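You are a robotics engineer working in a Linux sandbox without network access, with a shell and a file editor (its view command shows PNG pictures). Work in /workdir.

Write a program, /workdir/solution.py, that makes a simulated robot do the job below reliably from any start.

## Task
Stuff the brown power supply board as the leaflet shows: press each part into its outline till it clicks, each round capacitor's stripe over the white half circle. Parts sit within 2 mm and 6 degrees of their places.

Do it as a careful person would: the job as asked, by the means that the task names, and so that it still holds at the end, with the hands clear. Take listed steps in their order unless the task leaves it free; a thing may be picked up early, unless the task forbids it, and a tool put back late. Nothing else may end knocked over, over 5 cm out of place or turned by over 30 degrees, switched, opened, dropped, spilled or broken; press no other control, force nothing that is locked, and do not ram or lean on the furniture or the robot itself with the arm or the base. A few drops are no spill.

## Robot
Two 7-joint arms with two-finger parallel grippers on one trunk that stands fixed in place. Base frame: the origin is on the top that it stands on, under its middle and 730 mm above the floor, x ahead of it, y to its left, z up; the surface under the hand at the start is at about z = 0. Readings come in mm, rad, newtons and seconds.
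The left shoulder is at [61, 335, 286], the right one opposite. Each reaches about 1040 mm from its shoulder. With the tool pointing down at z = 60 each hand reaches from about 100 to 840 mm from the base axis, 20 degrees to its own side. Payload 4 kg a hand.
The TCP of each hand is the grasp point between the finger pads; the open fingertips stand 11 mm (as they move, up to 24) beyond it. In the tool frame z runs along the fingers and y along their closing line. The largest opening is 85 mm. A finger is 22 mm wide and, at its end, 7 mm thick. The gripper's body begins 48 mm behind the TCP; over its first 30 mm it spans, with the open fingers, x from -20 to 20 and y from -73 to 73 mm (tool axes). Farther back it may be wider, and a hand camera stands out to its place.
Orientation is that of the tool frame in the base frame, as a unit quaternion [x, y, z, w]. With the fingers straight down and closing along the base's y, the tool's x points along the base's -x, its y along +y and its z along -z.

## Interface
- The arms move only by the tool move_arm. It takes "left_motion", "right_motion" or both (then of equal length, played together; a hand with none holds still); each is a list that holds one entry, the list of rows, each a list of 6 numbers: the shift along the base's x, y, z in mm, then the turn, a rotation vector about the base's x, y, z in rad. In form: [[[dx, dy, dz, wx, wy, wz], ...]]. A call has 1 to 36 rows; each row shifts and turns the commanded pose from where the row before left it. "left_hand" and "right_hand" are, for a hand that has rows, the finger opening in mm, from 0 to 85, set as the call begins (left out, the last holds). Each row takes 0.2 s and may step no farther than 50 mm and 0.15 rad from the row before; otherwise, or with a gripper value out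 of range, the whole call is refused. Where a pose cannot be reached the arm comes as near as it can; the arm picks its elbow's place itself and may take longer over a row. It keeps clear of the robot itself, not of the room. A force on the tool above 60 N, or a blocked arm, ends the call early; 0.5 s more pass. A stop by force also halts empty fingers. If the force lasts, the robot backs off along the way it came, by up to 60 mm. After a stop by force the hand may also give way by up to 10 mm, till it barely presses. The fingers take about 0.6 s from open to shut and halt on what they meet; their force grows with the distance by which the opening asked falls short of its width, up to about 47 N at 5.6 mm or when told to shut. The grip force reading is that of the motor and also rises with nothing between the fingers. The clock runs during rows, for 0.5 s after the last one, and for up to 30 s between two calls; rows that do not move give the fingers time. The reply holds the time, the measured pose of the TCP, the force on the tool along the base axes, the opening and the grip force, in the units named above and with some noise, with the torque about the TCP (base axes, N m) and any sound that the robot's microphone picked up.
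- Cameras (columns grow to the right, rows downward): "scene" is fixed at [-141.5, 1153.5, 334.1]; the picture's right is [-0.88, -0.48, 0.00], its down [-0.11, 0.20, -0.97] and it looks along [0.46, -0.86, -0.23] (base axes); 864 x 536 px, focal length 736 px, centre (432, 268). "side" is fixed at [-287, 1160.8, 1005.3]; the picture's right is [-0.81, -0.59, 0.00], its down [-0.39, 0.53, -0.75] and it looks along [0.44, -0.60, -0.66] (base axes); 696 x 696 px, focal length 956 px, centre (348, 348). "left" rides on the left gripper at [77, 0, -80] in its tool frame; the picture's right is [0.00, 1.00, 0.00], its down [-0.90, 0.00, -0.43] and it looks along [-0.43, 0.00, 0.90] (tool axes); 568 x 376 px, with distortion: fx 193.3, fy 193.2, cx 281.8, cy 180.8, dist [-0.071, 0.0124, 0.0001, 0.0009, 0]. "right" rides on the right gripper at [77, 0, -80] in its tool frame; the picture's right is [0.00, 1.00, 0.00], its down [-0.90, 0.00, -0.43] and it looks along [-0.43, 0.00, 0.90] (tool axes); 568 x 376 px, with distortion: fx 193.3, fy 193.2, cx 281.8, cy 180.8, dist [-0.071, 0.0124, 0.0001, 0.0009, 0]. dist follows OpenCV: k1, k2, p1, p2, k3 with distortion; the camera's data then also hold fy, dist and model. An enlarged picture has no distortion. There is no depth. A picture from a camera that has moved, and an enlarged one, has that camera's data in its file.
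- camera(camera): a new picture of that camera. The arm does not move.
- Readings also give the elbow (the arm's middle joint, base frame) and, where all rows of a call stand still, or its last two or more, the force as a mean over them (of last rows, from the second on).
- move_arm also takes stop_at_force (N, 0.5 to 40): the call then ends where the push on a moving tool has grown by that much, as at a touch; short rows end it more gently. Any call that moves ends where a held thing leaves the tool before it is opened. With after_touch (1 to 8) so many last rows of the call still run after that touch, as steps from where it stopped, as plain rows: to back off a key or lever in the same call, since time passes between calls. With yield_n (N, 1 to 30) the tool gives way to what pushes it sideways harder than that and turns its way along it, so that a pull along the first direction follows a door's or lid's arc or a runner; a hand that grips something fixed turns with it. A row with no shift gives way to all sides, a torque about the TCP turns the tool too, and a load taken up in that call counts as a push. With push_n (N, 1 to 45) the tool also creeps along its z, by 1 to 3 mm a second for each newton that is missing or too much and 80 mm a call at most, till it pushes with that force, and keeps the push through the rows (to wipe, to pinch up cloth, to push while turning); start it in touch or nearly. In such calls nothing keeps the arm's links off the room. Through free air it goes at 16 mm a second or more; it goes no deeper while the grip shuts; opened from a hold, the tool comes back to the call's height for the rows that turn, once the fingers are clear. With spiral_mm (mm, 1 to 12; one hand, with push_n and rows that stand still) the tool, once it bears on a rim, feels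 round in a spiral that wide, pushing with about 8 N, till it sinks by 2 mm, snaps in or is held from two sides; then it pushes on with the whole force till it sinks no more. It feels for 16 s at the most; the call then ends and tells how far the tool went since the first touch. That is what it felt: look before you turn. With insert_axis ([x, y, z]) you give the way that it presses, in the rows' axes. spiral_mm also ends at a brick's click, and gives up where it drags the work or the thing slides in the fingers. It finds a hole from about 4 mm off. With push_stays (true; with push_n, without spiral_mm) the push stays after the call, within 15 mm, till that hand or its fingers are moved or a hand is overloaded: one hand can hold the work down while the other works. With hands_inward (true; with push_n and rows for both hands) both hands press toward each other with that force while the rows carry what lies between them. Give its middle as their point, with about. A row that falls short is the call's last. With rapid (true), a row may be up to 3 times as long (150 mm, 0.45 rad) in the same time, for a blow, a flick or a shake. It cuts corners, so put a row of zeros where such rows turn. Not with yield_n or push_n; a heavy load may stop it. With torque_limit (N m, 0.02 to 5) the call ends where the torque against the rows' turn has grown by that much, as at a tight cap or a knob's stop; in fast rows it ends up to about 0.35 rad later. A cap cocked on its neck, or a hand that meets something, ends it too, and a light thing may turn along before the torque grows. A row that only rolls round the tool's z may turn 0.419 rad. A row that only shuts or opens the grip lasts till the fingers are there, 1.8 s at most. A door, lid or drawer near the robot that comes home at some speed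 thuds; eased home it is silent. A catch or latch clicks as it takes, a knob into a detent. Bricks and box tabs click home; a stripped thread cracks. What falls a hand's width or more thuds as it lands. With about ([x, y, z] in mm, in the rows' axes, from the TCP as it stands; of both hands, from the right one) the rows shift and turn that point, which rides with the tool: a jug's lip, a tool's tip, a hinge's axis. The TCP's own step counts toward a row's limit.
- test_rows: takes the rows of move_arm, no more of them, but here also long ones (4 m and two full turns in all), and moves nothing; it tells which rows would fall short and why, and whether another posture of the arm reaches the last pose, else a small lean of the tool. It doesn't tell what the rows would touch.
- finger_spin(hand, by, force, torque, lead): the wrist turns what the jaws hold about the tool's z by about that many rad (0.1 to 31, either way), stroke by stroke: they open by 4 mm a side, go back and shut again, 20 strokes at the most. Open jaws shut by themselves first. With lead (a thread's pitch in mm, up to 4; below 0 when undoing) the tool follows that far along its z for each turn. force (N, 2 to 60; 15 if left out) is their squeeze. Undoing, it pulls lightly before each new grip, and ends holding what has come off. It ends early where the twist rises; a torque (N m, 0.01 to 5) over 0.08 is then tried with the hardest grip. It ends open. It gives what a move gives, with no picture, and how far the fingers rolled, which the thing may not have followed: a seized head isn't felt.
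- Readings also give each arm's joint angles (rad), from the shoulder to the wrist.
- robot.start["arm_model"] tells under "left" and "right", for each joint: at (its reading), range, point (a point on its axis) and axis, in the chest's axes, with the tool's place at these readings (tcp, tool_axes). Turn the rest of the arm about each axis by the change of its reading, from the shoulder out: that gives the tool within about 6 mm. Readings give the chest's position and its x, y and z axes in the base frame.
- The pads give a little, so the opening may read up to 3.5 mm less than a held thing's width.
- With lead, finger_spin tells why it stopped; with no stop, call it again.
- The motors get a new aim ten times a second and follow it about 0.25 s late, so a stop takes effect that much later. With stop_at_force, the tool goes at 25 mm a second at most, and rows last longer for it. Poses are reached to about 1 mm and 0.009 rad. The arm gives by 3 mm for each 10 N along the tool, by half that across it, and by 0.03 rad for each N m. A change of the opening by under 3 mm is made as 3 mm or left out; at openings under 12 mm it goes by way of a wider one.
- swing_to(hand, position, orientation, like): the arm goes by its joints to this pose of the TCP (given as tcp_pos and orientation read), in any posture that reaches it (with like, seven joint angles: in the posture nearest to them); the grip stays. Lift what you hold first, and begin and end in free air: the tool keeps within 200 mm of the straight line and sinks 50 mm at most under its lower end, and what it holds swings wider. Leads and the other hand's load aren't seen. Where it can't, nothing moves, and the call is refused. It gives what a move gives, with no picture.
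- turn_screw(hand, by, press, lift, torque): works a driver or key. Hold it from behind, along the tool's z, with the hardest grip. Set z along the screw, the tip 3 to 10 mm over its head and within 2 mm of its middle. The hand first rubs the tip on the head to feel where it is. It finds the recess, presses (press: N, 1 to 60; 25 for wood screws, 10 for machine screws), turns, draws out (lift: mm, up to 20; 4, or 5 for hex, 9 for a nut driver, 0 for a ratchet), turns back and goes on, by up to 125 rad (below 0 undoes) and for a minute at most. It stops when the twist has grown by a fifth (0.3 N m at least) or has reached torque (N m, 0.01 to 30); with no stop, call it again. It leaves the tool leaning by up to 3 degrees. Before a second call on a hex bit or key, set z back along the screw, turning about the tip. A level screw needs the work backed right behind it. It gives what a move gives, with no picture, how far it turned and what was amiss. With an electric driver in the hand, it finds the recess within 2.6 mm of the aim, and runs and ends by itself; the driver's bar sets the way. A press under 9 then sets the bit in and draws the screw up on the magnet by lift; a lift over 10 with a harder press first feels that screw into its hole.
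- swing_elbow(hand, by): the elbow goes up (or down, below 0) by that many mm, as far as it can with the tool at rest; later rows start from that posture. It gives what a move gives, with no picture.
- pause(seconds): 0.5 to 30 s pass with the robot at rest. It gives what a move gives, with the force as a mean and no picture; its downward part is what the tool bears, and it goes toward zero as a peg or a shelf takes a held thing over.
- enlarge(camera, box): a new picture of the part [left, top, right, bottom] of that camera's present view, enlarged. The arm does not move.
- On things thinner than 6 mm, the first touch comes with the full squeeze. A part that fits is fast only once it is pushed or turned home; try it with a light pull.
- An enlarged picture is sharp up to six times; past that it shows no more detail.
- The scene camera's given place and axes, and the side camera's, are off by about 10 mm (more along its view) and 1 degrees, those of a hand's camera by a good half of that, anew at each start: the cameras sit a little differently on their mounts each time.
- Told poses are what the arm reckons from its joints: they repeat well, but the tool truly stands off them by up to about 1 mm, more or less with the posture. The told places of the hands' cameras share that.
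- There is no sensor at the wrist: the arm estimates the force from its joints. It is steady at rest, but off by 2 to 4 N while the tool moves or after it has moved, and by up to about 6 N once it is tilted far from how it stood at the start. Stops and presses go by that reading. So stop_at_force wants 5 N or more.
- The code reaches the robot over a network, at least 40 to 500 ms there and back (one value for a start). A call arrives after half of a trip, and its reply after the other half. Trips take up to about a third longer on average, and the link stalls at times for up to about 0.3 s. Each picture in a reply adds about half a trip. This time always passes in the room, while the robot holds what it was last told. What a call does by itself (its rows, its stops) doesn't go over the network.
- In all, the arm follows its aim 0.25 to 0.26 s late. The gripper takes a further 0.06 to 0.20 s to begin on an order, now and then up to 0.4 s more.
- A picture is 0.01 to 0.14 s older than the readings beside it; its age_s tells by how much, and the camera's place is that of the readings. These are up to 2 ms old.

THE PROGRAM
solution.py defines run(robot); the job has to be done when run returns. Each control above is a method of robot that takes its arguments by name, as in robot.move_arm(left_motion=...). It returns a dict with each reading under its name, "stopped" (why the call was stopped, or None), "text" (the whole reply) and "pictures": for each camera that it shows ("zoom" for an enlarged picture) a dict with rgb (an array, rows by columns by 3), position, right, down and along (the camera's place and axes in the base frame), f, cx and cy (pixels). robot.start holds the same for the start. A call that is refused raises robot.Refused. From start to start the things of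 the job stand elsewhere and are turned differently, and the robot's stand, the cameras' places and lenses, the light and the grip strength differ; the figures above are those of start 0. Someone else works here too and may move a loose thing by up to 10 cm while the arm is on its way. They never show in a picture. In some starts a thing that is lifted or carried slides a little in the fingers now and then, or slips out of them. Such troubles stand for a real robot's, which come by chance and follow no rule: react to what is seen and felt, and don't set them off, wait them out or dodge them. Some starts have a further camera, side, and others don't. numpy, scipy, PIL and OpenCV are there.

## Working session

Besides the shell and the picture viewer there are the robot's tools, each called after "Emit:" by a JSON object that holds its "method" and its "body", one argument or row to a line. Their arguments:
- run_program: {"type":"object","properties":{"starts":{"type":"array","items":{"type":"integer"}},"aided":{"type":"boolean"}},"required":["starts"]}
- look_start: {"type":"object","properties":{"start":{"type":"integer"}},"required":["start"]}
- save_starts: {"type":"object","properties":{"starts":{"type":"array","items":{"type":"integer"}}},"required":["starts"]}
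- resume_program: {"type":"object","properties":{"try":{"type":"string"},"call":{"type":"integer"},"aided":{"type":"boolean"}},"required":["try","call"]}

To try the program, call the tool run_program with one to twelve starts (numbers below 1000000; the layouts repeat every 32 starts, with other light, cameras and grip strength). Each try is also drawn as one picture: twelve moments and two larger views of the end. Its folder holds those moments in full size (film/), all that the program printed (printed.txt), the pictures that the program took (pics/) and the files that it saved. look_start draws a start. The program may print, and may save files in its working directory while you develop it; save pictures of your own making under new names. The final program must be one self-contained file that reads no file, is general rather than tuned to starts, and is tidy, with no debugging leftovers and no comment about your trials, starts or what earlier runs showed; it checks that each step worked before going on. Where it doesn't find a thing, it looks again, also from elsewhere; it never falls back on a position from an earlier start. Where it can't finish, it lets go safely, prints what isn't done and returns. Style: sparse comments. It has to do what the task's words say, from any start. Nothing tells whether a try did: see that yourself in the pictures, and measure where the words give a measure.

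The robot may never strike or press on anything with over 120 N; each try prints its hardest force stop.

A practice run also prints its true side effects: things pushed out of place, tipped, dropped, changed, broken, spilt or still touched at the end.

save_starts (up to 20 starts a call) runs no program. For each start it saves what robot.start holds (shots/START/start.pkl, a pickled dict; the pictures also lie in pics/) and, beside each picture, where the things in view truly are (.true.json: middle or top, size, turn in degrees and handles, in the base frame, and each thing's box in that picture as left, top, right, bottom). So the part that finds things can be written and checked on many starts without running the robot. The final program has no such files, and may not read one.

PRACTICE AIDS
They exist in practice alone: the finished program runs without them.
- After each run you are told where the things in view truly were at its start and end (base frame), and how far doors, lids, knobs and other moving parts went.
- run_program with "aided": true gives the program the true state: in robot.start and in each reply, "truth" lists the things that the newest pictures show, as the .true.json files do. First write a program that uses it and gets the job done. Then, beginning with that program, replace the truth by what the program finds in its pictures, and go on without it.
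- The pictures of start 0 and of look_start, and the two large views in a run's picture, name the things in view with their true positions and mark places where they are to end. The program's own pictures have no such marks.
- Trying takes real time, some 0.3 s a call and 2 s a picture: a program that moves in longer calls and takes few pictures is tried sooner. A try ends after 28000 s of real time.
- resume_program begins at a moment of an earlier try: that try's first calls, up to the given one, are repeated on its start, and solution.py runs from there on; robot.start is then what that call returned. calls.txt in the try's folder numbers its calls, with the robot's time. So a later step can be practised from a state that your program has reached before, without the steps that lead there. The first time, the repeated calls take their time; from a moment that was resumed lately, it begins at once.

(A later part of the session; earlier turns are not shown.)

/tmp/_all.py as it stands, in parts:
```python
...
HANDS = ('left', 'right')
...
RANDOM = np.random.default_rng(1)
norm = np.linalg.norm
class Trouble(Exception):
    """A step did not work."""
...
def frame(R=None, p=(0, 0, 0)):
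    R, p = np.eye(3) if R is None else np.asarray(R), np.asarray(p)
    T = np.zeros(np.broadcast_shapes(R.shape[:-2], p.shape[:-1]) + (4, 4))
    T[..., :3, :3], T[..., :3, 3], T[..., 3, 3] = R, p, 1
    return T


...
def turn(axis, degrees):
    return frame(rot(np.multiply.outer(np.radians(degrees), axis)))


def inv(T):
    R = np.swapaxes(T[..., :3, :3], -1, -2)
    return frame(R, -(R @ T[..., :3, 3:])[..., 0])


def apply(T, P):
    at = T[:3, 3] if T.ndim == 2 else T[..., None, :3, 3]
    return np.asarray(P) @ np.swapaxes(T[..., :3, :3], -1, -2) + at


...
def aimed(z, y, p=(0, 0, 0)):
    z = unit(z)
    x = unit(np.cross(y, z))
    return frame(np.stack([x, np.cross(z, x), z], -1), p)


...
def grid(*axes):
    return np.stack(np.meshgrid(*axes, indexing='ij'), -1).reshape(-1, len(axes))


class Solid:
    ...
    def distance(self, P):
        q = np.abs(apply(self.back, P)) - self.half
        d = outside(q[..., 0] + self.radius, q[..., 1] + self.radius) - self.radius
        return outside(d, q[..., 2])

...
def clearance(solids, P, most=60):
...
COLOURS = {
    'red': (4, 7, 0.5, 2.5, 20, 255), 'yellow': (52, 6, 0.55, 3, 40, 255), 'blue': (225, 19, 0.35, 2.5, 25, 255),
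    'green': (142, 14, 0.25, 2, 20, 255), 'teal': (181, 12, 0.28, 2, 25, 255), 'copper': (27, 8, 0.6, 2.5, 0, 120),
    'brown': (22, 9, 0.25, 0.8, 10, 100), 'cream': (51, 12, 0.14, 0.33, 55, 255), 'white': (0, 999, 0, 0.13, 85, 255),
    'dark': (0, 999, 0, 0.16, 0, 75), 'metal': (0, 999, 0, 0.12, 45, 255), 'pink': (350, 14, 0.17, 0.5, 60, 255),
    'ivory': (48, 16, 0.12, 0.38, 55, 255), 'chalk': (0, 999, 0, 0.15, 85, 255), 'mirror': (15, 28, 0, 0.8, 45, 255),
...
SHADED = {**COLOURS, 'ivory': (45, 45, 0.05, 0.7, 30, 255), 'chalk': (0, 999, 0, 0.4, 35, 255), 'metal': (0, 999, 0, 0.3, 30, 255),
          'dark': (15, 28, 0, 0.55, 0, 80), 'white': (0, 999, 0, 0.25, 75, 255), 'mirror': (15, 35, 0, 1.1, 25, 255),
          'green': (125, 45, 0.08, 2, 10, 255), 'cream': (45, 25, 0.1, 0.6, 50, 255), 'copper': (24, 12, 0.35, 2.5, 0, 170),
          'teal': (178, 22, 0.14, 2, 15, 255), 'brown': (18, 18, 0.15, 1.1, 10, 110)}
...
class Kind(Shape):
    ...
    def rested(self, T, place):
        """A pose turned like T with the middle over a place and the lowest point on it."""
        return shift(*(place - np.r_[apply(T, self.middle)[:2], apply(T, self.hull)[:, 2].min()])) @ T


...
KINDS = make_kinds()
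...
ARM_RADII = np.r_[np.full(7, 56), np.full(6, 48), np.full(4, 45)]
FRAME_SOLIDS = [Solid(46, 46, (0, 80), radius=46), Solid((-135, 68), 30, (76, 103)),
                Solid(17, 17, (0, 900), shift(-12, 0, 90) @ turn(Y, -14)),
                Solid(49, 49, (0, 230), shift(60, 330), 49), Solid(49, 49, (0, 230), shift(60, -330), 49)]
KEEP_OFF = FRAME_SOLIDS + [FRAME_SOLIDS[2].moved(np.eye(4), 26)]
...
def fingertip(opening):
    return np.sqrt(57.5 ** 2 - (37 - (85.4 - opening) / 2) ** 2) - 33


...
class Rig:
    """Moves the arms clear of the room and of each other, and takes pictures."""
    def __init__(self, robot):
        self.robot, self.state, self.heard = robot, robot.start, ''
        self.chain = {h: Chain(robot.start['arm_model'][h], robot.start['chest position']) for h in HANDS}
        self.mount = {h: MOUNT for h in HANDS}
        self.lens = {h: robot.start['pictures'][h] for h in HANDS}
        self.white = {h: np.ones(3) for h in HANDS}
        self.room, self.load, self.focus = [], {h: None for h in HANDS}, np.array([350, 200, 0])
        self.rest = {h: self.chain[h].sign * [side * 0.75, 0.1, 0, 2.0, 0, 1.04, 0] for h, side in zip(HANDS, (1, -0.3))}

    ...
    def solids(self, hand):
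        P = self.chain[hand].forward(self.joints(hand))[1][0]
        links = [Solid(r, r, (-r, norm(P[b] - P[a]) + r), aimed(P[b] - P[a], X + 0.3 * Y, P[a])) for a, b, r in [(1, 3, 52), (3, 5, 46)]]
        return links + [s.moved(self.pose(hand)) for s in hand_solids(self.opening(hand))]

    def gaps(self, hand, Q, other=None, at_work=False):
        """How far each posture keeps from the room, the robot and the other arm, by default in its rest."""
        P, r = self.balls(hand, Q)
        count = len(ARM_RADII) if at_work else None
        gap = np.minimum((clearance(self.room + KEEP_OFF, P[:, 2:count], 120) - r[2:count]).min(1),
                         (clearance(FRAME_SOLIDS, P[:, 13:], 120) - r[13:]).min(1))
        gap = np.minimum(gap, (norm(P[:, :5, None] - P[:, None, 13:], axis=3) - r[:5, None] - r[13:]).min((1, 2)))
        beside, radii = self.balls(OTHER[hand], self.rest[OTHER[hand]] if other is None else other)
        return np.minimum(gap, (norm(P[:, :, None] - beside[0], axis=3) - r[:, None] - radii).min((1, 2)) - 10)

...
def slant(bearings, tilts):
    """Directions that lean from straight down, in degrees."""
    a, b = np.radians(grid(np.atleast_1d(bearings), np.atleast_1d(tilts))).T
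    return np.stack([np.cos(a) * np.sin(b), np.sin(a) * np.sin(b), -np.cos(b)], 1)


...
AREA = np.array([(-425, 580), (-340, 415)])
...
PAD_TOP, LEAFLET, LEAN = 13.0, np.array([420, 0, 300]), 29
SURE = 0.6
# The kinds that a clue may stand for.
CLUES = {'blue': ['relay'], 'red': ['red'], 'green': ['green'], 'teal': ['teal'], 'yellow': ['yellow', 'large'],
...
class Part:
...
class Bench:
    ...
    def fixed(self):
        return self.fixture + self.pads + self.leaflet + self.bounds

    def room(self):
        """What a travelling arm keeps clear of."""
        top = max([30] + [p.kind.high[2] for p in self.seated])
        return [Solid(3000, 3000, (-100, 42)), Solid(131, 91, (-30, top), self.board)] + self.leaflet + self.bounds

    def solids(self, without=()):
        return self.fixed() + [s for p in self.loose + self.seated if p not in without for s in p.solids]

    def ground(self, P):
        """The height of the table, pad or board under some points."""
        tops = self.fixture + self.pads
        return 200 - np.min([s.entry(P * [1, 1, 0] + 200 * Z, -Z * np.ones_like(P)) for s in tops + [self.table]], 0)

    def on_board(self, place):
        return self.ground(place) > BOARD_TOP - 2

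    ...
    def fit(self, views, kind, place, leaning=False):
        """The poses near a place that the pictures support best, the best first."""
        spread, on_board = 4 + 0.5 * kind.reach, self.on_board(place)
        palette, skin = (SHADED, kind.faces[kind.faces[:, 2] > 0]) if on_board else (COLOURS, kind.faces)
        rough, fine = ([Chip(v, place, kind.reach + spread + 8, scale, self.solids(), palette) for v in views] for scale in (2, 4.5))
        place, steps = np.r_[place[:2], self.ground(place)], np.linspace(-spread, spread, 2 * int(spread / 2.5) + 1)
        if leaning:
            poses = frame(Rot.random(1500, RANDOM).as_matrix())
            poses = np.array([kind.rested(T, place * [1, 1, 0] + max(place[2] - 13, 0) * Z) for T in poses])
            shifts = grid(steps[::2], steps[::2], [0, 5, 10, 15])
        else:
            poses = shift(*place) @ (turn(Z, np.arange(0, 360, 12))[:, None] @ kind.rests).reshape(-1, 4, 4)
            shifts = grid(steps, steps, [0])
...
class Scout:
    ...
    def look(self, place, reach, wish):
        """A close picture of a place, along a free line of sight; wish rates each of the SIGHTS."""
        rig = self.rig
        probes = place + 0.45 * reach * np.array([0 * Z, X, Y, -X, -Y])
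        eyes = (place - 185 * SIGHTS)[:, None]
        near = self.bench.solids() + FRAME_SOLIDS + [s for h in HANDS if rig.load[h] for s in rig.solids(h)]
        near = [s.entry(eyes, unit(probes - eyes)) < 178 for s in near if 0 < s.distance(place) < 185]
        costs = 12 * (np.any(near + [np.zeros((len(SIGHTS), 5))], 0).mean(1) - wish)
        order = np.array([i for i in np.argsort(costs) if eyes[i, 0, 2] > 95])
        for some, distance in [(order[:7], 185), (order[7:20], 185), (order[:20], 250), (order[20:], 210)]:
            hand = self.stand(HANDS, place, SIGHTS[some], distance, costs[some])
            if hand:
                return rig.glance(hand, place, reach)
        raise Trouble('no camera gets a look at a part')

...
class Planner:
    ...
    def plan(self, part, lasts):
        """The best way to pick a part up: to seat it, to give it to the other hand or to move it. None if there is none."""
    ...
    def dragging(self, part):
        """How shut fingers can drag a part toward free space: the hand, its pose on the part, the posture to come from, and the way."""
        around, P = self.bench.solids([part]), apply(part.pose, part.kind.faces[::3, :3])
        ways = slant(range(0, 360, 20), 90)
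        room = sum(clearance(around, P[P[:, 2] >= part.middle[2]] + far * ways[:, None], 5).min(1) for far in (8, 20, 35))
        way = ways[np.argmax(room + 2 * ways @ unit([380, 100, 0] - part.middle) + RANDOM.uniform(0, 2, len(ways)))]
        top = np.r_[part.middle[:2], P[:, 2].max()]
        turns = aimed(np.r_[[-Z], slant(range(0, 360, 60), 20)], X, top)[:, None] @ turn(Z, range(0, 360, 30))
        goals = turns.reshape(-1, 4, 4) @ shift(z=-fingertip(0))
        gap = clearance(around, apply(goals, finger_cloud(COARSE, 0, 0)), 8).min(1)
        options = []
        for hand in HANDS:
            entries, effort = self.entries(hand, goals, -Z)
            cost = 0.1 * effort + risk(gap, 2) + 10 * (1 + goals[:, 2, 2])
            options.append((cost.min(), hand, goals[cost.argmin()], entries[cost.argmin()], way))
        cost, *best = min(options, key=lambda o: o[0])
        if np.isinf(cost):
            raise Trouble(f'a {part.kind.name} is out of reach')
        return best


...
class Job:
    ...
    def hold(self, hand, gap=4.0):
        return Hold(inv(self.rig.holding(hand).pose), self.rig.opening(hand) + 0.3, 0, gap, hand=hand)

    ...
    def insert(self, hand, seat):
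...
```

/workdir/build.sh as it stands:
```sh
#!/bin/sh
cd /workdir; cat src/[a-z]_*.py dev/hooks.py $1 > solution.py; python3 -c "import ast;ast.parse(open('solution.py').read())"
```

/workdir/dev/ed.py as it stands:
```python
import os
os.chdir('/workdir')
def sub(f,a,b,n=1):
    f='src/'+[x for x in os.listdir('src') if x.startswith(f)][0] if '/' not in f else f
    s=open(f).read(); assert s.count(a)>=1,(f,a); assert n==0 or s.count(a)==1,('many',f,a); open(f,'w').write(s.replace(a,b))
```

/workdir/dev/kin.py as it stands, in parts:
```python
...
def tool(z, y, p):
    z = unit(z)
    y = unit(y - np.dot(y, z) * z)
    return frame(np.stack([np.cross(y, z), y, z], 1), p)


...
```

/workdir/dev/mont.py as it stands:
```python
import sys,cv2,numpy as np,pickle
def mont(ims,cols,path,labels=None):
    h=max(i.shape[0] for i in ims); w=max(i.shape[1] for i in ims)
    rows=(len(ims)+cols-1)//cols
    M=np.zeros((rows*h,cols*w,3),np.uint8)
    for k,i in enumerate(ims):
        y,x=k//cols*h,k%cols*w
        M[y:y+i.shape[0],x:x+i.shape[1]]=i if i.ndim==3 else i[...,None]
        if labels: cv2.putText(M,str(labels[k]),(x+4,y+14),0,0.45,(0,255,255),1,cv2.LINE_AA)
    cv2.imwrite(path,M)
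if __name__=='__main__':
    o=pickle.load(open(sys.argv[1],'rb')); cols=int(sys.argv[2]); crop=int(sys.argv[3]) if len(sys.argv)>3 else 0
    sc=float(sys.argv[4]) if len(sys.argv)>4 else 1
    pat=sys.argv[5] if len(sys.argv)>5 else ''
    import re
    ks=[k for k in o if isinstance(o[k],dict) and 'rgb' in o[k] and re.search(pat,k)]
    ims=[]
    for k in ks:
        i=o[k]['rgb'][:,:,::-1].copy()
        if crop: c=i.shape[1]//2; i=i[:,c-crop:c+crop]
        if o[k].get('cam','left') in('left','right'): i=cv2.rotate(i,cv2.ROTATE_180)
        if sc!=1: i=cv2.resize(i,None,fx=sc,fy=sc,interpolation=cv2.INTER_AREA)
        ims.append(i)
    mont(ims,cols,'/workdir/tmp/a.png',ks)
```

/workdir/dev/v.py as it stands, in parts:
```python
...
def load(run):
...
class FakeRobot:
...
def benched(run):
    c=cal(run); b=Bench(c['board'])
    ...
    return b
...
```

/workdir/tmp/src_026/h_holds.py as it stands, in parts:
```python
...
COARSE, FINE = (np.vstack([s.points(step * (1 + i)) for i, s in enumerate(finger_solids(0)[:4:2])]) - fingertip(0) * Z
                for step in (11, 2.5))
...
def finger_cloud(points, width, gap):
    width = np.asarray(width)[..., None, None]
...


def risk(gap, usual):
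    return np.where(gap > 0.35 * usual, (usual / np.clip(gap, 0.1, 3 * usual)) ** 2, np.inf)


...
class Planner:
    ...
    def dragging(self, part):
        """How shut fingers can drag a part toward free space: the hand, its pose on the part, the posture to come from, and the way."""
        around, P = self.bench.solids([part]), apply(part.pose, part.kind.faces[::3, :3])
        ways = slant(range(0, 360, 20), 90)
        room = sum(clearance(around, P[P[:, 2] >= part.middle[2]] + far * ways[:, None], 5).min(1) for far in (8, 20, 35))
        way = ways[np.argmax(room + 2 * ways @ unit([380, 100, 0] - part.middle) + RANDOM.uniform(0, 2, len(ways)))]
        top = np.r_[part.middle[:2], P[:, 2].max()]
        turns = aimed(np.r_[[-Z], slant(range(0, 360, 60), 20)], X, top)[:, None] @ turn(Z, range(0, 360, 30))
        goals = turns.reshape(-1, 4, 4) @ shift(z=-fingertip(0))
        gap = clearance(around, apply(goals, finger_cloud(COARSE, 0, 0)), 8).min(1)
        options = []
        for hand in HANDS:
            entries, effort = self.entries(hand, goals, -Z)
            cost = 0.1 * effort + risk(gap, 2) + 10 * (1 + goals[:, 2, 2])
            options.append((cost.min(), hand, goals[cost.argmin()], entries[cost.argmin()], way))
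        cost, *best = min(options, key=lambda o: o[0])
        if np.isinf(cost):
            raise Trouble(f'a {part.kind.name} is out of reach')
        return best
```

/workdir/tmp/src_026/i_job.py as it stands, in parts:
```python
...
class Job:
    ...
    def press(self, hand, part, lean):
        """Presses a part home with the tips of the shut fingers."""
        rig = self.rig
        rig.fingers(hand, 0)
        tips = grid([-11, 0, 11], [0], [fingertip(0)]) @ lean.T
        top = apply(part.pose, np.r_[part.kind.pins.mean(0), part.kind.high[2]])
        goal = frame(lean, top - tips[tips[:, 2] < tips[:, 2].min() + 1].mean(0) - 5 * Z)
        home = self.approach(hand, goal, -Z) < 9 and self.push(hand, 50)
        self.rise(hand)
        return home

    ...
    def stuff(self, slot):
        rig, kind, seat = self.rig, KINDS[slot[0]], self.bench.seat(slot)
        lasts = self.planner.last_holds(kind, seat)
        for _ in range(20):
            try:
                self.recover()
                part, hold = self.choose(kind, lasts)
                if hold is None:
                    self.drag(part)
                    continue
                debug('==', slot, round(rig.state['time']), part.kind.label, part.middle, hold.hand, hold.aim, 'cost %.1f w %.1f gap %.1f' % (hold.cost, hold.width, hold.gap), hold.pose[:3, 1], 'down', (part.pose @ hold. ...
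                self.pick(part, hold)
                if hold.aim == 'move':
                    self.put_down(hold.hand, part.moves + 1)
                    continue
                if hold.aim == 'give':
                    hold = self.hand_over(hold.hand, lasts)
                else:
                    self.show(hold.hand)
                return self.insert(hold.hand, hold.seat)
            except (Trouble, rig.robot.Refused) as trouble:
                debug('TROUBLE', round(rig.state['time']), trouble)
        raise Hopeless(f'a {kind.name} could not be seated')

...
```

View /workdir/start0/pics/000_side.png

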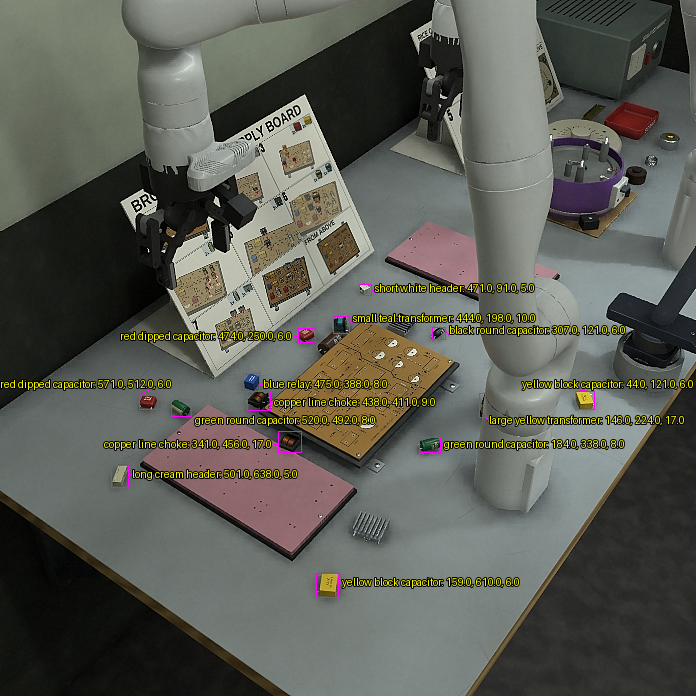

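```bash
cd /workdir && export OMP_NUM_THREADS=1 OPENBLAS_NUM_THREADS=1 && cat > /tmp/t.py <<'E'
import re,glob,numpy as np,pickle
for f in sorted(glob.glob('/workdir/runs/026*')+glob.glob('/workdir/runs/022*')):
    c=pickle.load(open(f+'/cal.pkl','rb')); P=np.array([T[:3,3] for k,T,s in c['loose']]); B=c['board'][:3,3]
    L=open(f+'/log.txt').read().split('lacking')[1]
    R=[np.array(m.split(),float)[:2].round().astype(int).tolist() for m,sc in [(x[1],x[0]) for x in re.findall(r'inspect clue .*score ([-\d.]+) lead \S+ \d \[(.*?)\]',L)] if float(sc)>0.6]
    print(f[14:],B[:2].round(),'x',P[:,0].min().round(),P[:,0].max().round(),'y',P[:,1].min().round(),P[:,1].max().round(),L.split('#')[0],'refound',R)
E
python3 /tmp/t.py
```

```text
022_start0 [321. 309.] x 39.0 651.0 y -76.0 639.0  []  refound [[601, 598], [380, 92], [197, 225]]
022_start1 [321. 310.] x 98.0 574.0 y -174.0 666.0  []  refound [[93, 171], [372, 23], [332, 153]]
022_start2 [321. 210.] x 128.0 547.0 y -287.0 566.0  []  refound []
022_start3 [321. 310.] x 95.0 550.0 y -187.0 662.0  []  refound []
022_start6 [321. 210.] x 106.0 540.0 y -256.0 533.0  ['large']  refound [[97, 138], [384, 438], [189, -300], [383, 438], [386, 34], [315, -1]]
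022_start7 [322. 410.] x 80.0 515.0 y -82.0 759.0  []  refound [[450, 520], [343, 0], [481, 162], [395, 247]]
026_start10 [321. 210.] x 167.0 671.0 y -277.0 582.0  []  refound [[275, 221], [377, 9], [415, 13], [214, -17]]
026_start11 [321. 410.] x 173.0 626.0 y -96.0 762.0  []  refound [[363, 687], [337, 172], [177, 113], [533, 63], [271, 470]]
026_start12 [271. 260.] x 103.0 500.0 y -231.0 621.0  []  refound []
026_start13 [271. 260.] x 47.0 507.0 y -244.0 567.0  ['red']  refound [[449, 336], [-21, 419], [259, -34]]
026_start14 [271. 459.] x 74.0 514.0 y 27.0 803.0  []  refound []
026_start15 [321. 260.] x 64.0 666.0 y -227.0 624.0  []  refound [[548, -1]]
026_start3 [321. 310.] x 95.0 550.0 y -187.0 662.0  []  refound [[102, 271]]
026_start7 [322. 410.] x 80.0 515.0 y -82.0 759.0  []  refound [[270, 429], [326, 213], [452, 368]]
026_start8 [321. 310.] x 86.0 580.0 y -171.0 631.0  []  refound [[510, 101]]
026_start9 [321. 310.] x 69.0 551.0 y -192.0 663.0  []  refound [[372, 155]]
```

```bash
cd /workdir && export OMP_NUM_THREADS=1 OPENBLAS_NUM_THREADS=1 && nproc && python3 - <<'E'
import json,numpy as np
c=json.load(open('start0/pics/000_side.json'))
for u,v in [(415,692),(560,520),(640,420),(5,497),(360,693)]:
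    r=np.array(c['along'])+np.array(c['right'])*(u-c['cx'])/c['f']+np.array(c['down'])*(v-c['cy'])/c['f']; p=np.array(c['position']); print((p-r*p[2]/r[2]).round())
exec(open('dev/ed.py').read())
sub('f_',"""        spread, on_board = 4 + 0.5 * kind.reach, self.on_board(place)
        palette, skin = (SHADED, kind.faces[kind.faces[:, 2] > 0]) if on_board else (COLOURS, kind.faces)
""","""        spread, palette = 4 + 0.5 * kind.reach, SHADED if self.ground(place + RING).max() > 10 else COLOURS
        skin = kind.faces[kind.faces[:, 2] > 0] if self.on_board(place) else kind.faces
""")
sub('f_',"SURE = 0.6\n","SURE, RING = 0.6, 8 * np.array([X, Y, -X, -Y])\n")
sub('f_',"return self.fixture + self.pads + self.leaflet + self.bounds","return self.fixture + self.pads + self.leaflet + self.bounds + FRAME_SOLIDS")
sub('d_',"""        count = len(ARM_RADII) if at_work else None
        gap = np.minimum((clearance(self.room + KEEP_OFF, P[:, 2:count], 120) - r[2:count]).min(1),
                         (clearance(FRAME_SOLIDS, P[:, 13:], 120) - r[13:]).min(1))
""","""        arm, bulk = np.s_[2:len(ARM_RADII) if at_work else None], np.r_[13:len(ARM_RADII), len(ARM_RADII) + 3:len(r) - 1]
        gap = np.minimum((clearance(self.room + KEEP_OFF, P[:, arm], 120) - r[arm]).min(1),
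                         (clearance(FRAME_SOLIDS, P[:, bulk], 120) - r[bulk]).min(1))
""")
sub('g_',"self.bench.solids() + FRAME_SOLIDS + [s","self.bench.solids() + [s")
sub('h_',"slant(range(0, 360, 60), 20)], X, top)","slant(range(0, 360, 45), [20, 35])], X, top)")
E
cat > dev/map.py <<'E'
exec(open('/workdir/dev/v.py').read())
from multiprocessing import Pool
debug=lambda *a:0
def job(a):
    s,i=a; r=np.random.default_rng(i)
    b=benched('026_start%d'%s); rig=Rig(FakeRobot(s)); rig.room=b.room(); pl=Planner(rig,b)
    key=r.choice(['red','green','sink','short','black','choke','yellow','brown']); kind=KINDS[key]
    obst=[x for x in b.fixed() if x not in b.pads]
    while True:
        p=apply(b.plane,np.r_[r.uniform(*AREA[0]),r.uniform(*AREA[1]),0]); p[2]=b.ground(p)
        T=kind.rested(turn(Z,r.uniform(0,360))@kind.rests[r.integers(2)],p)
        g=clearance(b.fixed(),apply(T,kind.faces[:,:3])+.3*Z).min(); g2=clearance(obst,apply(T,kind.faces[:,:3])+.3*Z).min()
        if g>0 and p[2]<20 and (g2<25 or i%4==0): break
    part=Part(kind,T); b.loose=[part]; t=time.time()
    h=pl.plan(part,[]); d=None
    if h is None:
        try: d=pl.dragging(part)[0]
        except Trouble: d='NONE'
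    return s,key,p.round().tolist(),apply(inv(b.plane),p)[:2].round().tolist(),round(float(g2)),h and round(float(h.cost)),d
if __name__=='__main__':
    with Pool(int(os.environ.get('J',4))) as P: R=P.map(job,[([3,13,10,14][i//4%4],i) for i in range(int(sys.argv[1]))],1)
    print(len(R),'no hold',sum(r[5] is None for r in R),'no drag',sum(r[6]=='NONE' for r in R))
    for r in R:
        if r[6]=='NONE': print(*r[:5])
E
time timeout 560 python3 dev/map.py 160
```

```text
1
[-21. 671.   0.]
[-42. 353.   0.]
[-52. 118.   0.]
[580. 761.   0.]
[ 28. 708.   0.]
160 no hold 6 no drag 5
3 short [723.0, 423.0, -0.0] [-113.0, 402.0] 7
10 red [353.0, 78.0, -0.0] [132.0, 32.0] 6
13 short [114.0, -313.0, -0.0] [573.0, -157.0] 1
13 short [-49.0, 29.0, -0.0] [231.0, -320.0] 2
13 short [679.0, -27.0, -0.0] [287.0, 408.0] 2
real	1m16.538s
user	2m12.476s
sys	0m1.432s
```

```bash
cd /workdir && export OMP_NUM_THREADS=1 OPENBLAS_NUM_THREADS=1 && python3 - <<'E'
exec(open('dev/ed.py').read())
s=open('src/h_holds.py').read()
a=s.index("        top = np.r_[part.middle[:2], P[:, 2].max()]"); b=s.index("        cost, *best = min(options")
s=s[:a]+'''        top, aside = np.r_[part.middle[:2], P[:, 2].max()], grid(range(-12, 13, 6), range(-12, 13, 6), [0])
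        turns = aimed(np.r_[[-Z], slant(range(0, 360, 45), [20, 35])], X)[:, None] @ turn(Z, range(0, 360, 30))
        turns, fingers = turns.reshape(-1, 4, 4), finger_cloud(COARSE, 0, 0)
        goals = (frame(None, top + aside)[:, None] @ frame(None, -lowest_tip(turns)) @ turns).reshape(-1, 4, 4)
        clouds = apply(goals, fingers)
        cost = risk(clearance(around, clouds, 8).min(1), 2) + 10 * (1 + goals[:, 2, 2]) + norm(aside, axis=1).repeat(len(turns)) / 6
        cost[part.solids[0].distance(clouds - 1.5 * Z).min(1) > -0.5] = np.inf
        some, options = np.argsort(cost * RANDOM.uniform(1, 3, len(cost)))[:300], []
        for hand in HANDS:
            entries, effort = self.entries(hand, goals[some], -Z)
            best = np.argmin(cost[some] + 0.1 * effort)
            options.append((cost[some[best]] + 0.1 * effort[best], hand, goals[some[best]], entries[best], way))
'''+s[b:]
open('src/h_holds.py','w').write(s)
sub('h_','''def risk(gap''','''def lowest_tip(T):
    """The middle of the lowest part of the shut fingertips, for some poses of the tool."""
    tips = apply(T, grid([-11, 11], [-7, 7], [fingertip(0)]))
    low = tips[..., 2:] < tips[..., 2:].min(-2, keepdims=True) + 1
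    return (tips * low).sum(-2) / low.sum(-2)


def risk(gap''')
sub('i_','''        tips = grid([-11, 0, 11], [0], [fingertip(0)]) @ lean.T
''','')
sub('i_','''top - tips[tips[:, 2] < tips[:, 2].min() + 1].mean(0) - 5 * Z)''','''top - lowest_tip(frame(lean)) - 5 * Z)''')
E
time timeout 570 python3 dev/map.py 400
```

```text
400 no hold 12 no drag 9
3 short [723.0, 423.0, -0.0] [-113.0, 402.0] 7
13 short [114.0, -313.0, -0.0] [573.0, -157.0] 1
13 short [-49.0, 29.0, -0.0] [231.0, -320.0] 2
13 short [679.0, -27.0, -0.0] [287.0, 408.0] 2
3 short [727.0, 476.0, -0.0] [-166.0, 405.0] 7
3 short [732.0, -259.0, -0.0] [569.0, 411.0] 1
10 yellow [714.0, -345.0, -0.0] [556.0, 394.0] 16
14 choke [657.0, 642.0, -0.0] [-183.0, 386.0] 0
13 short [-67.0, -30.0, -0.0] [290.0, -339.0] 19
real	3m12.895s
user	5m53.049s
sys	0m3.973s
```

```bash
cd /workdir && for s in 7 9 10 11 12 13 14 15; do echo "--- $s"; grep -E "TROUBLE|seated False|noway|refused|^stand|^follow|^drag" runs/026_start$s/log.txt | sed -E 's/stopped: stopped.*left the tool.*/SLIP/' | cut -c1-110; done; cat > dev/st.py <<'E'
import re,glob,sys,collections,numpy as np
S=collections.defaultdict(list)
for f in sum((sorted(glob.glob(f'/workdir/runs/{r}*/log.txt')) for r in sys.argv[1:]),[]):
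    kind=None; n=0
    for l in open(f):
        m=re.match(r"== \(.*\) \d+ (\w+)",l)
        if m: kind=m[1]; n=0
        if l.startswith('spiral'):
            n+=1
            if n>1: print('respiral',f[14:-8],kind,n)
        m=re.match(r'(hover|load \w+|seated \w+) score ([-\d.]+)',l)
        if m: S[m[1].split()[0],kind].append(float(m[2]))
        m=re.match(r'seated.*twist ([-\d.]+)',l)
        if m: S['twist',kind].append(abs(float(m[1])))
        m=re.match(r'seated.*lead ([-\d.]+)',l)
        if m and kind in('green','black','brown'): S['lead',kind].append(float(m[1]))
for t in ('hover','load','seated','lead','twist'):
    print(t,' '.join('%s %.2f'%(k,(max if t=='twist' else min)(v)) for (a,k),v in S.items() if a==t))
E
python3 dev/st.py 026
```

```text
--- 7
TROUBLE 1303 the right hand does not get near: stopped in row 2 (right hand): the held thing left the tool; th
TROUBLE 1372 a part cannot be seated as it is held
TROUBLE 2224 the right arm was SLIP
refused left [ 0.45  0.23  0.01  2.28  0.    0.63 -0.75] [ 0.18  0.74  0.    2.02 -1.14  1.27  1.71] it found 
noway right [-0.169, 0.096, 0.063, 2.004, -0.01, 1.038, 0.012] [1.697, 1.197, 0.001, 1.381, 0.926, 1.847, -2.9
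stand the right arm finds no free way
noway right [-0.169, 0.096, 0.063, 2.004, -0.01, 1.038, 0.012] [1.567, 1.179, -0.33, 1.563, 1.075, 1.962, -2.6
stand the right arm finds no free way
refused left [ 0.61  0.35  0.01  2.07 -0.08  0.76 -0.81] [ 0.31  0.39  0.    2.25 -1.25  0.84  2.5 ] it found 
refused right [ 0.21  0.32 -0.07  2.35 -1.33  0.76 -2.36] [ 1.27  1.16 -0.    0.45 -0.05  1.38  0.32] it found
TROUBLE 3121 the right arm was SLIP
--- 9
TROUBLE 1599 the right arm was SLIP
refused left [ 0.69  0.48  0.02  1.89  0.17  0.98 -1.05] [ 0.24  0.71  0.    1.91 -1.    1.28  1.57] it found 
follow no camera gets a look at a part
--- 10
TROUBLE 695 the right arm was SLIP
TROUBLE 766 a grip missed
TROUBLE 832 a grip missed
noway left [0.033, 0.522, -0.044, 1.874, -0.789, 1.274, 2.293] [1.686, 0.914, 0.001, 1.492, 0.802, 1.65, -2.69
stand the left arm finds no free way
noway left [0.033, 0.522, -0.044, 1.874, -0.789, 1.274, 2.293] [1.47, 0.891, -0.458, 1.674, 1.005, 1.781, -2.4
stand the left arm finds no free way
noway left [0.033, 0.522, -0.044, 1.874, -0.789, 1.274, 2.293] [1.695, 1.22, 0.0, 1.322, -2.224, -1.879, 0.178
stand the left arm finds no free way
noway left [0.033, 0.522, -0.044, 1.874, -0.789, 1.274, 2.293] [1.749, 0.449, 0.001, 1.725, 0.794, 1.456, 2.10
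stand the left arm finds no free way
noway left [0.033, 0.522, -0.044, 1.874, -0.789, 1.274, 2.293] [2.145, 0.318, 0.002, 2.422, 1.141, 1.195, 2.60
stand the left arm finds no free way
TROUBLE 903 a part cannot be seated as it is held
TROUBLE 1982 the left arm was SLIP
refused right [ 0.73  0.55  0.04  1.72 -0.03  0.87 -2.55] [ 0.2   0.67  0.    1.95 -0.97  1.25  1.6 ] it found
TROUBLE 2488 the left hand does not get near: stopped in row 2 (left hand): the held thing left the tool; the 
TROUBLE 3100 the right arm was SLIP
--- 11
TROUBLE 1287 the left arm was SLIP
TROUBLE 1868 a part does not lie as it did
TROUBLE 2223 the right arm was SLIP
TROUBLE 2627 the left arm was SLIP
TROUBLE 2886 the left arm was SLIP
refused right [ 0.72  0.89  0.06  1.02 -0.05  1.23 -2.69] [ 0.2   0.57  0.    2.15 -1.19  1.07  1.79] it found
TROUBLE 3004 the left hand does not get near: stopped in row 2 (left hand): the held thing left the tool; the 
TROUBLE 3100 a held part is not made out
--- 12
noway left [-0.675, 0.098, 0.079, 2.002, -0.007, 1.04, 0.012] [1.666, 0.122, 0.002, 2.418, 1.202, 0.928, -0.37
stand the left arm finds no free way
refused left [ 0.36  0.55  0.69  2.3   0.08  1.07 -2.61] [ 0.25  0.46  0.37  2.15 -0.53  1.37 -0.26] it found 
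refused left [ 0.26  0.46  0.38  2.15 -0.53  1.37 -0.26] [ 0.09  0.63  0.    2.07 -1.24  1.41  2.29] it found 
--- 13
noway left [2.485, 0.59, -0.073, 2.243, 0.391, 1.094, 0.766] [-0.334, 0.604, -0.0, 1.761, 0.019, 0.769, 1.126]
TROUBLE 583 the left arm finds no free way
TROUBLE 970 a grip missed
TROUBLE 1520 the right arm was SLIP
--- 14
refused left [ 0.84  0.65  0.03  1.57 -0.05  0.92 -2.04] [ 0.34  0.4   0.    2.25 -1.28  0.81  2.51] it found 
refused right [ 0.2   0.33 -0.09  2.38 -1.39  0.75 -2.3 ] [ 1.34  1.01 -0.    0.8  -0.04  1.19  0.26] it found
refused left [ 0.14  0.81 -0.11  1.77 -0.9   1.38  2.37] [-0.62  0.18  0.    2.35  0.13  0.74 -2.61] it found 
TROUBLE 2058 a part cannot be seated as it is held
--- 15
TROUBLE 1565 a part does not lie as it did
refused left [-1.28  0.49 -0.72  2.24  0.19  1.03  2.7 ] [ 0.43  0.56  0.    1.8  -0.72  1.16 -1.76] it found 
TROUBLE 1952 a part does not lie as it did
TROUBLE 2520 a grip missed
noway right [-0.194, 0.101, 0.033, 1.997, -0.002, 1.045, 0.005] [1.713, 1.035, 0.001, 1.478, 0.933, 1.831, 0.5
stand the right arm finds no free way
noway right [-0.194, 0.101, 0.033, 1.997, -0.002, 1.045, 0.005] [1.575, 1.041, -0.34, 1.646, 1.08, 1.962, -0.1
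stand the right arm finds no free way
TROUBLE 2982 the fingers met something
hover relay 0.58 long 0.82 short 0.94 red 0.81 yellow -0.73 green -0.33 sink 0.83 black 0.72 choke 1.07 large 0.90 teal 1.01 brown 0.95
load relay -0.01 long 0.67 short 0.57 red 0.28 yellow 0.29 green 0.64 black 0.74 choke 0.56 large 0.72 teal 0.36 brown 1.05 sink 0.42
seated relay 1.20 long 0.94 short 0.91 red 0.70 yellow 1.01 green 1.07 black 0.89 choke 0.69 large 0.81 teal 0.76 brown 1.46 sink 0.64
lead green 0.22 black 0.23 brown 0.10
twist relay 0.70 long 0.80 short 0.30 red 0.70 yellow 1.00 green 1.80 black 2.40 choke 0.70 large 0.70 teal 0.30 brown 0.80 sink 1.00
```

```bash
cd /workdir && c() { grep -B$3 "TROUBLE $2 " runs/026_start$1/log.txt | grep -v -E "^noway|^stand|^refused" | sed -E 's/ +/ /g; s/^inspect (clue [0-9]+ [a-z]+ [0-9.]+|revisit).*\] ([a-z]+ score)/\1 \2/' | cut -c1-140; echo; }; c 7 1372 11; c 10 832 14; c 10 903 22; c 14 2058 10; c 11 3100 9; c 15 2982 4; c 13 970 5;  c 15 2520 5
```

```text
approach right [-0.14 -0.3 0.38] 0.32 [ 3.1 -1.7 1. ] False
grip right 11.4 12.0 37.9 [ 3.2 -2.1 1. ]
measure right 1 score 0.86 lead 0.22 [-0.4 -0.32 1.31] 0.4 #646
load right score 0.57 [0.1 1. ] [-0.06 -0.09 0.03] #650
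TROUBLE 1303 the right hand does not get near: stopped in row 2 (right hand): the held thing left the tool; the commanded pose is now the me
clue 1 red 1.93 red score 0.85 lead 0.13 3 [269.88 428.58 41.19] [-0.02 0. 1. ] 1344
== ('red', -18, -52) 1344 red [269.88 428.58 41.19] left seat cost 0.9 w 11.4 gap 4.5 [0. 1. 0.] down [ 0. -0.14 -0.99]
hover score 0.81 [-0.02 -0.35 0.01] 0.2 #677
approach left [ 0.22 -0.21 0.17] 0.29 [ 0.6 -0.3 -0.8] False
grip left 11.4 12.0 37.8 [ 0.9 0. -1.3]
measure left 1 score 0.75 lead 0.21 [-0.07 -0.61 -0.25] 0.8 #688
TROUBLE 1372 a part cannot be seated as it is held

measure right 2 score 0.92 lead 0.07 [-0.52 -0.64 0.01] 180.0 #385
TROUBLE 695 the right arm was stopped: stopped (right hand): the held thing left the tool; the commanded pose is now the measured one
clue 1 blue 3.36 relay score 0.96 lead 0.01 4 [275.09 220.64 37.8 ] [ 0. -0.01 1. ] 721
== ('relay', -104, 6) 721 relay [275.09 220.64 37.8 ] right seat cost 0.8 w 15.8 gap 4.5 [0. 1. 0.] down [-0. 0. -1.]
hover score 1.03 [ 0.1 -0.25 -0.04] 0.2 #415
approach right [-0.36 -0.2 -0.13] 0.31 [ 1.7 1.9 -1.4] False
grip right 15.8 20.5 37.9 [ 1.7 2.5 -1.3]
revisit relay score 0.96 lead 0.00 4 [276.76 219.61 37.7 ] [0. 0.01 1. ] 766
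TROUBLE 766 a grip missed
== ('relay', -104, 6) 766 relay [276.76 219.61 37.7 ] right seat cost 0.8 w 15.8 gap 4.5 [0. 1. 0.] down [-0. 0. -1.]
hover score 1.22 [0.31 0.12 0.05] 0.7 #440
approach right [-0.23 -0.18 -0.05] 0.35 [ 1.2 0.3 -1.8] False
grip right 15.8 20.5 38.2 [ 1.2 0.4 -1.8]
revisit relay score 0.93 lead 0.01 4 [278.65 218.79 37.87] [0.01 0. 1. ] 826
TROUBLE 832 a grip missed

approach right [-0.23 -0.18 -0.05] 0.35 [ 1.2 0.3 -1.8] False
grip right 15.8 20.5 38.2 [ 1.2 0.4 -1.8]
revisit relay score 0.93 lead 0.01 4 [278.65 218.79 37.87] [0.01 0. 1. ] 826
TROUBLE 832 a grip missed
== ('relay', -104, 6) 832 relay [278.65 218.79 37.87] right seat cost 0.8 w 18.8 gap 4.5 [-1. 0. 0.] down [-0. -0.01 -1. ]
hover score 1.20 [0.18 0.1 0.01] 0.7 #471
approach right [-0.04 -0.32 0.01] 0.13 [ 1.1 -0.4 -1.2] False
grip right 18.8 18.9 37.9 [ 1. -0.2 -0.7]
measure right 1 score 0.87 lead 0.00 [0.05 0.64 0.94] 89.5 #482
measure right 2 score 0.91 lead 0.02 [-0.44 -0.09 0.08] 2.8 #487
measure right 3 score 0.71 lead 0.04 [-0.69 0.14 0.56] 0.2 #492
measure right 4 score 0.76 lead 0.07 [-0.65 0.32 0.8 ] 0.7 #501
TROUBLE 903 a part cannot be seated as it is held

seated True score 1.26 lead 1.26 [ 0.25 -0.19 -0.31] 0.8 twist 0.1 #861
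== ('green', 68, 18) 1991 green [321.3 791.4 8. ] left give cost 2.0 w 16.0 gap 4.5 [ 0.02 -1. 0. ] down [-0. -0. -1.]
hover score 1.16 [-0.02 -0.15 -0.02] 0.0 #865
approach left [-0.05 0.01 0.24] 0.49 [-1. 0.3 1.1] False
grip left 16.0 15.9 43.0 [-1.1 0.2 1.2]
measure left 1 score 0.94 lead 0.20 [-0.16 0.01 -0.58] 0.4 #877
measure left 2 score 1.22 lead 0.40 [-0.55 0.16 -0.27] 1.6 #883
approach right [-0.1 -0.04 -0.2 ] 0.34 [ 3.1 -1.1 0. ] False
grip right 16.0 15.9 42.9 [ 3.1 -1. 0. ]
measure right 1 score 1.25 lead 0.42 [0.37 0.19 0.14] 0.8 #892
TROUBLE 2058 a part cannot be seated as it is held

clue 1 any 3.36 brown score 1.34 lead 0.26 3 [271.35 470.21 51.45] [-0. -0. 1.] 3029
== ('brown', -60, -50) 3029 brown [271.35 470.21 51.45] left seat cost 0.7 w 25.0 gap 4.5 [0.5 0.87 0. ] down [-0.08 -0.13 -0.99]
hover score 1.46 [ 0.44 -0.08 -0.04] 0.3 #1507
approach left [ 0.14 -0.22 -0.32] 0.32 [-0.4 1.9 1.7] False
grip left 25.0 24.8 45.4 [-0.6 1.5 1.6]
measure left 1 score 0.15 lead 0.00 [ 0.67 -1.51 -5.13] 1.7 #1520
measure left 2 score 0.15 lead 0.04 [-0.3 -1.5 -5.23] 2.9 #1525
measure left 3 score 0.15 lead 0.05 [-0.59 -0.72 -4.96] 2.7 #1531
measure left 4 score 0.18 lead 0.06 [-0.26 -1.48 -6.8 ] 3.1 #1536
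TROUBLE 3100 a held part is not made out

== ('sink', 86, 58) 2930 sink [290.04 52.47 7.58] left give cost 1.2 w 40.0 gap 4.5 [1. 0. 0.] down [ 0. 0.01 -1. ]
hover score 0.83 [ 0.37 0.14 -0. ] 0.4 #1370
approach left [ 0.34 0.55 -4.31] 0.2 [0.2 0.6 2.9] True
revisit sink score 1.07 lead 0.17 3 [286.63 52.3 7.55] [ 0.01 1. -0.01] 2982
TROUBLE 2982 the fingers met something

== ('red', -102, -52) 936 red [435.14 267.45 5.76] left give cost 2.0 w 22.8 gap 4.5 [1. 0. 0.] down [-0.01 -0.01 -1. ]
hover score 1.21 [-0.4 -0.21 -0.07] 0.2 #506
approach left [-0.32 0.53 0.24] 0.54 [-0.4 -1.4 -0.6] False
grip left 22.8 0.0 38.6 [-0.4 -1.4 -0.5]
revisit red score -0.03 lead -0.03 2 [448.23 286.19 29.68] [ 0.31 -0.83 0.45] 970
TROUBLE 970 a grip missed

== ('large', 23, 3) 2474 large [400.27 106.97 19.11] right seat cost 0.8 w 11.0 gap 4.5 [0. 1. 0.] down [-0. 0. -1.]
hover score 1.09 [ 0.46 -0. 0.08] 0.3 #1172
approach right [-0.18 0.43 -0.34] 0.41 [ 0.4 -0.8 0.7] False
grip right 11.0 13.5 51.4 [-1.6 0.4 0.4]
revisit large score 0.93 lead 0.13 3 [401.36 106.49 19.18] [-0. 0.01 1. ] 2520
TROUBLE 2520 a grip missed
```

```bash
cd /workdir && export OMP_NUM_THREADS=1 OPENBLAS_NUM_THREADS=1 && python3 - <<'E'
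exec(open('dev/ed.py').read())
sub('i_',"""                return self.insert(hold.hand, hold.seat)
""","""                hold.cost += 1
                return self.insert(hold.hand, hold.seat)
""")
E
cat > dev/run_tests.py <<'E'


_stuff = Job.stuff
def stuff(self, slot):
    rig = self.rig
    def drop(hand, seat):
        del self.insert
        rig.fingers(hand, 60)
        rig.load[hand] = None
        raise Trouble('dropped on purpose')
    self.insert = drop
    return _stuff(self, slot)
Job.stuff = stuff
E
./build.sh dev/run_tests.py; rm -f runs/0{0,1}*/views.pkl.bak; echo ok
```

```text
ok
```

Emit:
{"method": "run_program", "body": {
  "starts": [3,8,9],
  "aided": true
}}

```text
start 3: the program ran to its end; ended at 5296 s after 2768 calls; force stops 0; side effects: none; picture: runs/027_start3/film.png
truly, at the start (base frame, mm): short white header middle [157.0, 107.0, 5.0], turned 45.0 degrees; long cream header middle [414.0, 637.0, 5.0], turned 15.0 degrees; blue relay middle [153.0, 577.0, 8.0], turned -131.0 degrees; yellow block capacitor middle [420.0, -176.0, 6.0], turned 59.0 degrees; yellow block capacitor middle [427.0, 273.0, 6.0], turned -77.0 degrees; red dipped capacitor middle [115.0, 406.0, 6.0], turned 130.0 degrees; red dipped capacitor middle [193.0, 282.0, 6.0], turned -157.0 degrees; black round capacitor middle [398.0, 133.0, 6.0], turned 42.0 degrees; black round capacitor middle [226.0, 118.0, 6.0], turned 146.0 degrees; green round capacitor middle [346.0, 660.0, 8.0], turned -97.0 degrees; green round capacitor middle [164.0, 377.0, 8.0], turned -139.0 degrees; green round capacitor middle [477.0, -180.0, 8.0], turned -137.0 degrees; copper line choke middle [524.0, 579.0, 9.0], turned -20.0 degrees; copper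 line choke middle [465.0, 413.0, 9.0], turned -33.0 degrees; small teal transformer middle [427.0, 56.0, 10.0], turned 115.0 degrees; large yellow transformer middle [95.0, 198.0, 17.0], turned -174.0 degrees
truly, at the end (base frame, mm): short white header middle [379.0, 418.0, 34.0], turned 89.0 degrees; long cream header middle [261.0, 213.0, 34.0], turned -90.0 degrees; blue relay middle [327.0, 414.0, 36.0], turned -90.0 degrees; yellow block capacitor middle [327.0, 376.0, 38.0], turned -90.0 degrees; yellow block capacitor middle [379.0, 382.0, 38.0], turned -90.0 degrees; red dipped capacitor middle [269.0, 328.0, 37.0], turned -90.0 degrees; red dipped capacitor middle [269.0, 412.0, 37.0], turned 90.0 degrees; black round capacitor middle [265.0, 255.0, 38.0], turned -89.0 degrees; black round capacitor middle [303.0, 242.0, 38.0], turned -89.0 degrees; green round capacitor middle [339.0, 242.0, 41.0], turned -91.0 degrees; green round capacitor middle [339.0, 207.0, 41.0], turned -90.0 degrees; green round capacitor middle [303.0, 207.0, 41.0], turned -89.0 degrees; copper line choke middle [377.0, 341.0, 40.0], turned 90.0 degrees; copper line choke middle [327.0, 336.0, 40.0], turned 89.0 degrees; small teal transformer middle [269.0, 290.0, 38.0], turned -90.0 degrees; large yellow transformer middle [324.0, 287.0, 43.0], turned -90.0 degrees
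All parts are seated.

start 8: the program ran to its end; ended at 5932 s after 2997 calls; force stops 0; side effects: none; picture: runs/027_start8/film.png
truly, at the start (base frame, mm): short white header middle [430.0, 12.0, 7.0], turned 30.0 degrees; long cream header middle [190.0, 307.0, 5.0], turned -77.0 degrees; blue relay middle [201.0, 413.0, 8.0], turned 97.0 degrees; yellow block capacitor middle [146.0, 137.0, 6.0], turned 98.0 degrees; yellow block capacitor middle [587.0, 562.0, 6.0], turned 99.0 degrees; red dipped capacitor middle [542.0, 578.0, 6.0], turned -170.0 degrees; red dipped capacitor middle [474.0, 221.0, 6.0], turned 67.0 degrees; black round capacitor middle [302.0, -176.0, 6.0], turned -131.0 degrees; black round capacitor middle [94.0, 202.0, 6.0], turned -177.0 degrees; green round capacitor middle [417.0, 640.0, 8.0], turned -58.0 degrees; green round capacitor middle [281.0, 625.0, 8.0], turned -45.0 degrees; green round capacitor middle [255.0, 138.0, 8.0], turned 180.0 degrees; copper line choke middle [233.0, 451.0, 14.0], turned -157.0 degrees; copper line choke middle [167.0, 511.0, 9.0], turned 66.0 degrees; small teal transformer middle [199.0, -101.0, 10.0], turned 176.0 degrees; large yellow transformer middle [328.0, 59.0, 17.0], turned -142.0 degrees
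truly, at the end (base frame, mm): short white header middle [379.0, 418.0, 34.0], turned -90.0 degrees; long cream header middle [261.0, 213.0, 34.0], turned -90.0 degrees; blue relay middle [327.0, 414.0, 36.0], turned -90.0 degrees; yellow block capacitor middle [327.0, 376.0, 38.0], turned 89.0 degrees; yellow block capacitor middle [379.0, 382.0, 38.0], turned 90.0 degrees; red dipped capacitor middle [269.0, 328.0, 37.0], turned -90.0 degrees; red dipped capacitor middle [269.0, 412.0, 37.0], turned -90.0 degrees; black round capacitor middle [303.0, 242.0, 38.0], turned -89.0 degrees; black round capacitor middle [265.0, 255.0, 38.0], turned -89.0 degrees; green round capacitor middle [339.0, 242.0, 41.0], turned -90.0 degrees; green round capacitor middle [339.0, 207.0, 41.0], turned -89.0 degrees; green round capacitor middle [303.0, 207.0, 41.0], turned -90.0 degrees; copper line choke middle [327.0, 336.0, 40.0], turned 90.0 degrees; copper line choke middle [377.0, 341.0, 40.0], turned -90.0 degrees; small teal transformer middle [269.0, 290.0, 38.0], turned -90.0 degrees; large yellow transformer middle [324.0, 287.0, 43.0], turned -90.0 degrees
All parts are seated.

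start 9: the program ran to its end; ended at 3478 s after 1896 calls; force stops 0; side effects: none; picture: runs/027_start9/film.png
truly, at the start (base frame, mm): short white header middle [210.0, -190.0, 5.0], turned -116.0 degrees; long cream header middle [174.0, 439.0, 5.0], turned 103.0 degrees; blue relay middle [362.0, 625.0, 8.0], turned -28.0 degrees; yellow block capacitor middle [177.0, 221.0, 6.0], turned 20.0 degrees; yellow block capacitor middle [153.0, 334.0, 6.0], turned -103.0 degrees; red dipped capacitor middle [469.0, 319.0, 6.0], turned -151.0 degrees; red dipped capacitor middle [76.0, 554.0, 6.0], turned 96.0 degrees; black round capacitor middle [402.0, 160.0, 6.0], turned -34.0 degrees; black round capacitor middle [313.0, 55.0, 6.0], turned -87.0 degrees; green round capacitor middle [472.0, 664.0, 8.0], turned -4.0 degrees; green round capacitor middle [442.0, 651.0, 8.0], turned -88.0 degrees; green round capacitor middle [303.0, 170.0, 8.0], turned -178.0 degrees; copper line choke middle [464.0, 620.0, 13.0], turned 57.0 degrees; copper line choke middle [559.0, 551.0, 9.0], turned 50.0 degrees; small teal transformer middle [525.0, -147.0, 10.0], turned 7.0 degrees; large yellow transformer middle [407.0, 72.0, 17.0], turned 70.0 degrees
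truly, at the end (base frame, mm): short white header middle [379.0, 418.0, 34.0], turned 90.0 degrees; long cream header middle [261.0, 213.0, 34.0], turned -90.0 degrees; blue relay middle [327.0, 414.0, 36.0], turned -90.0 degrees; yellow block capacitor middle [327.0, 376.0, 38.0], turned 90.0 degrees; yellow block capacitor middle [379.0, 382.0, 38.0], turned -90.0 degrees; red dipped capacitor middle [269.0, 412.0, 37.0], turned 90.0 degrees; red dipped capacitor middle [269.0, 328.0, 37.0], turned -91.0 degrees; black round capacitor middle [412.0, 175.0, 6.0], turned 59.0 degrees; black round capacitor middle [313.0, 55.0, 6.0], turned -87.0 degrees; green round capacitor middle [251.0, -269.0, 8.0], turned 7.0 degrees; green round capacitor middle [339.0, 242.0, 41.0], turned -90.0 degrees; green round capacitor middle [339.0, 207.0, 41.0], turned -90.0 degrees; copper line choke middle [464.0, 620.0, 13.0], turned 57.0 degrees; copper line choke middle [559.0, 551.0, 9.0], turned 50.0 degrees; small teal transformer middle [525.0, -147.0, 10.0], turned 7.0 degrees; large yellow transformer middle [407.0, 72.0, 17.0], turned 70.0 degrees
Stopped: a green round capacitor was not found.
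Not seated: green round capacitor, black round capacitor, black round capacitor, copper line choke, copper line choke, large yellow transformer, small teal transformer, big brown round capacitor, finned heat sink, finned heat sink
```

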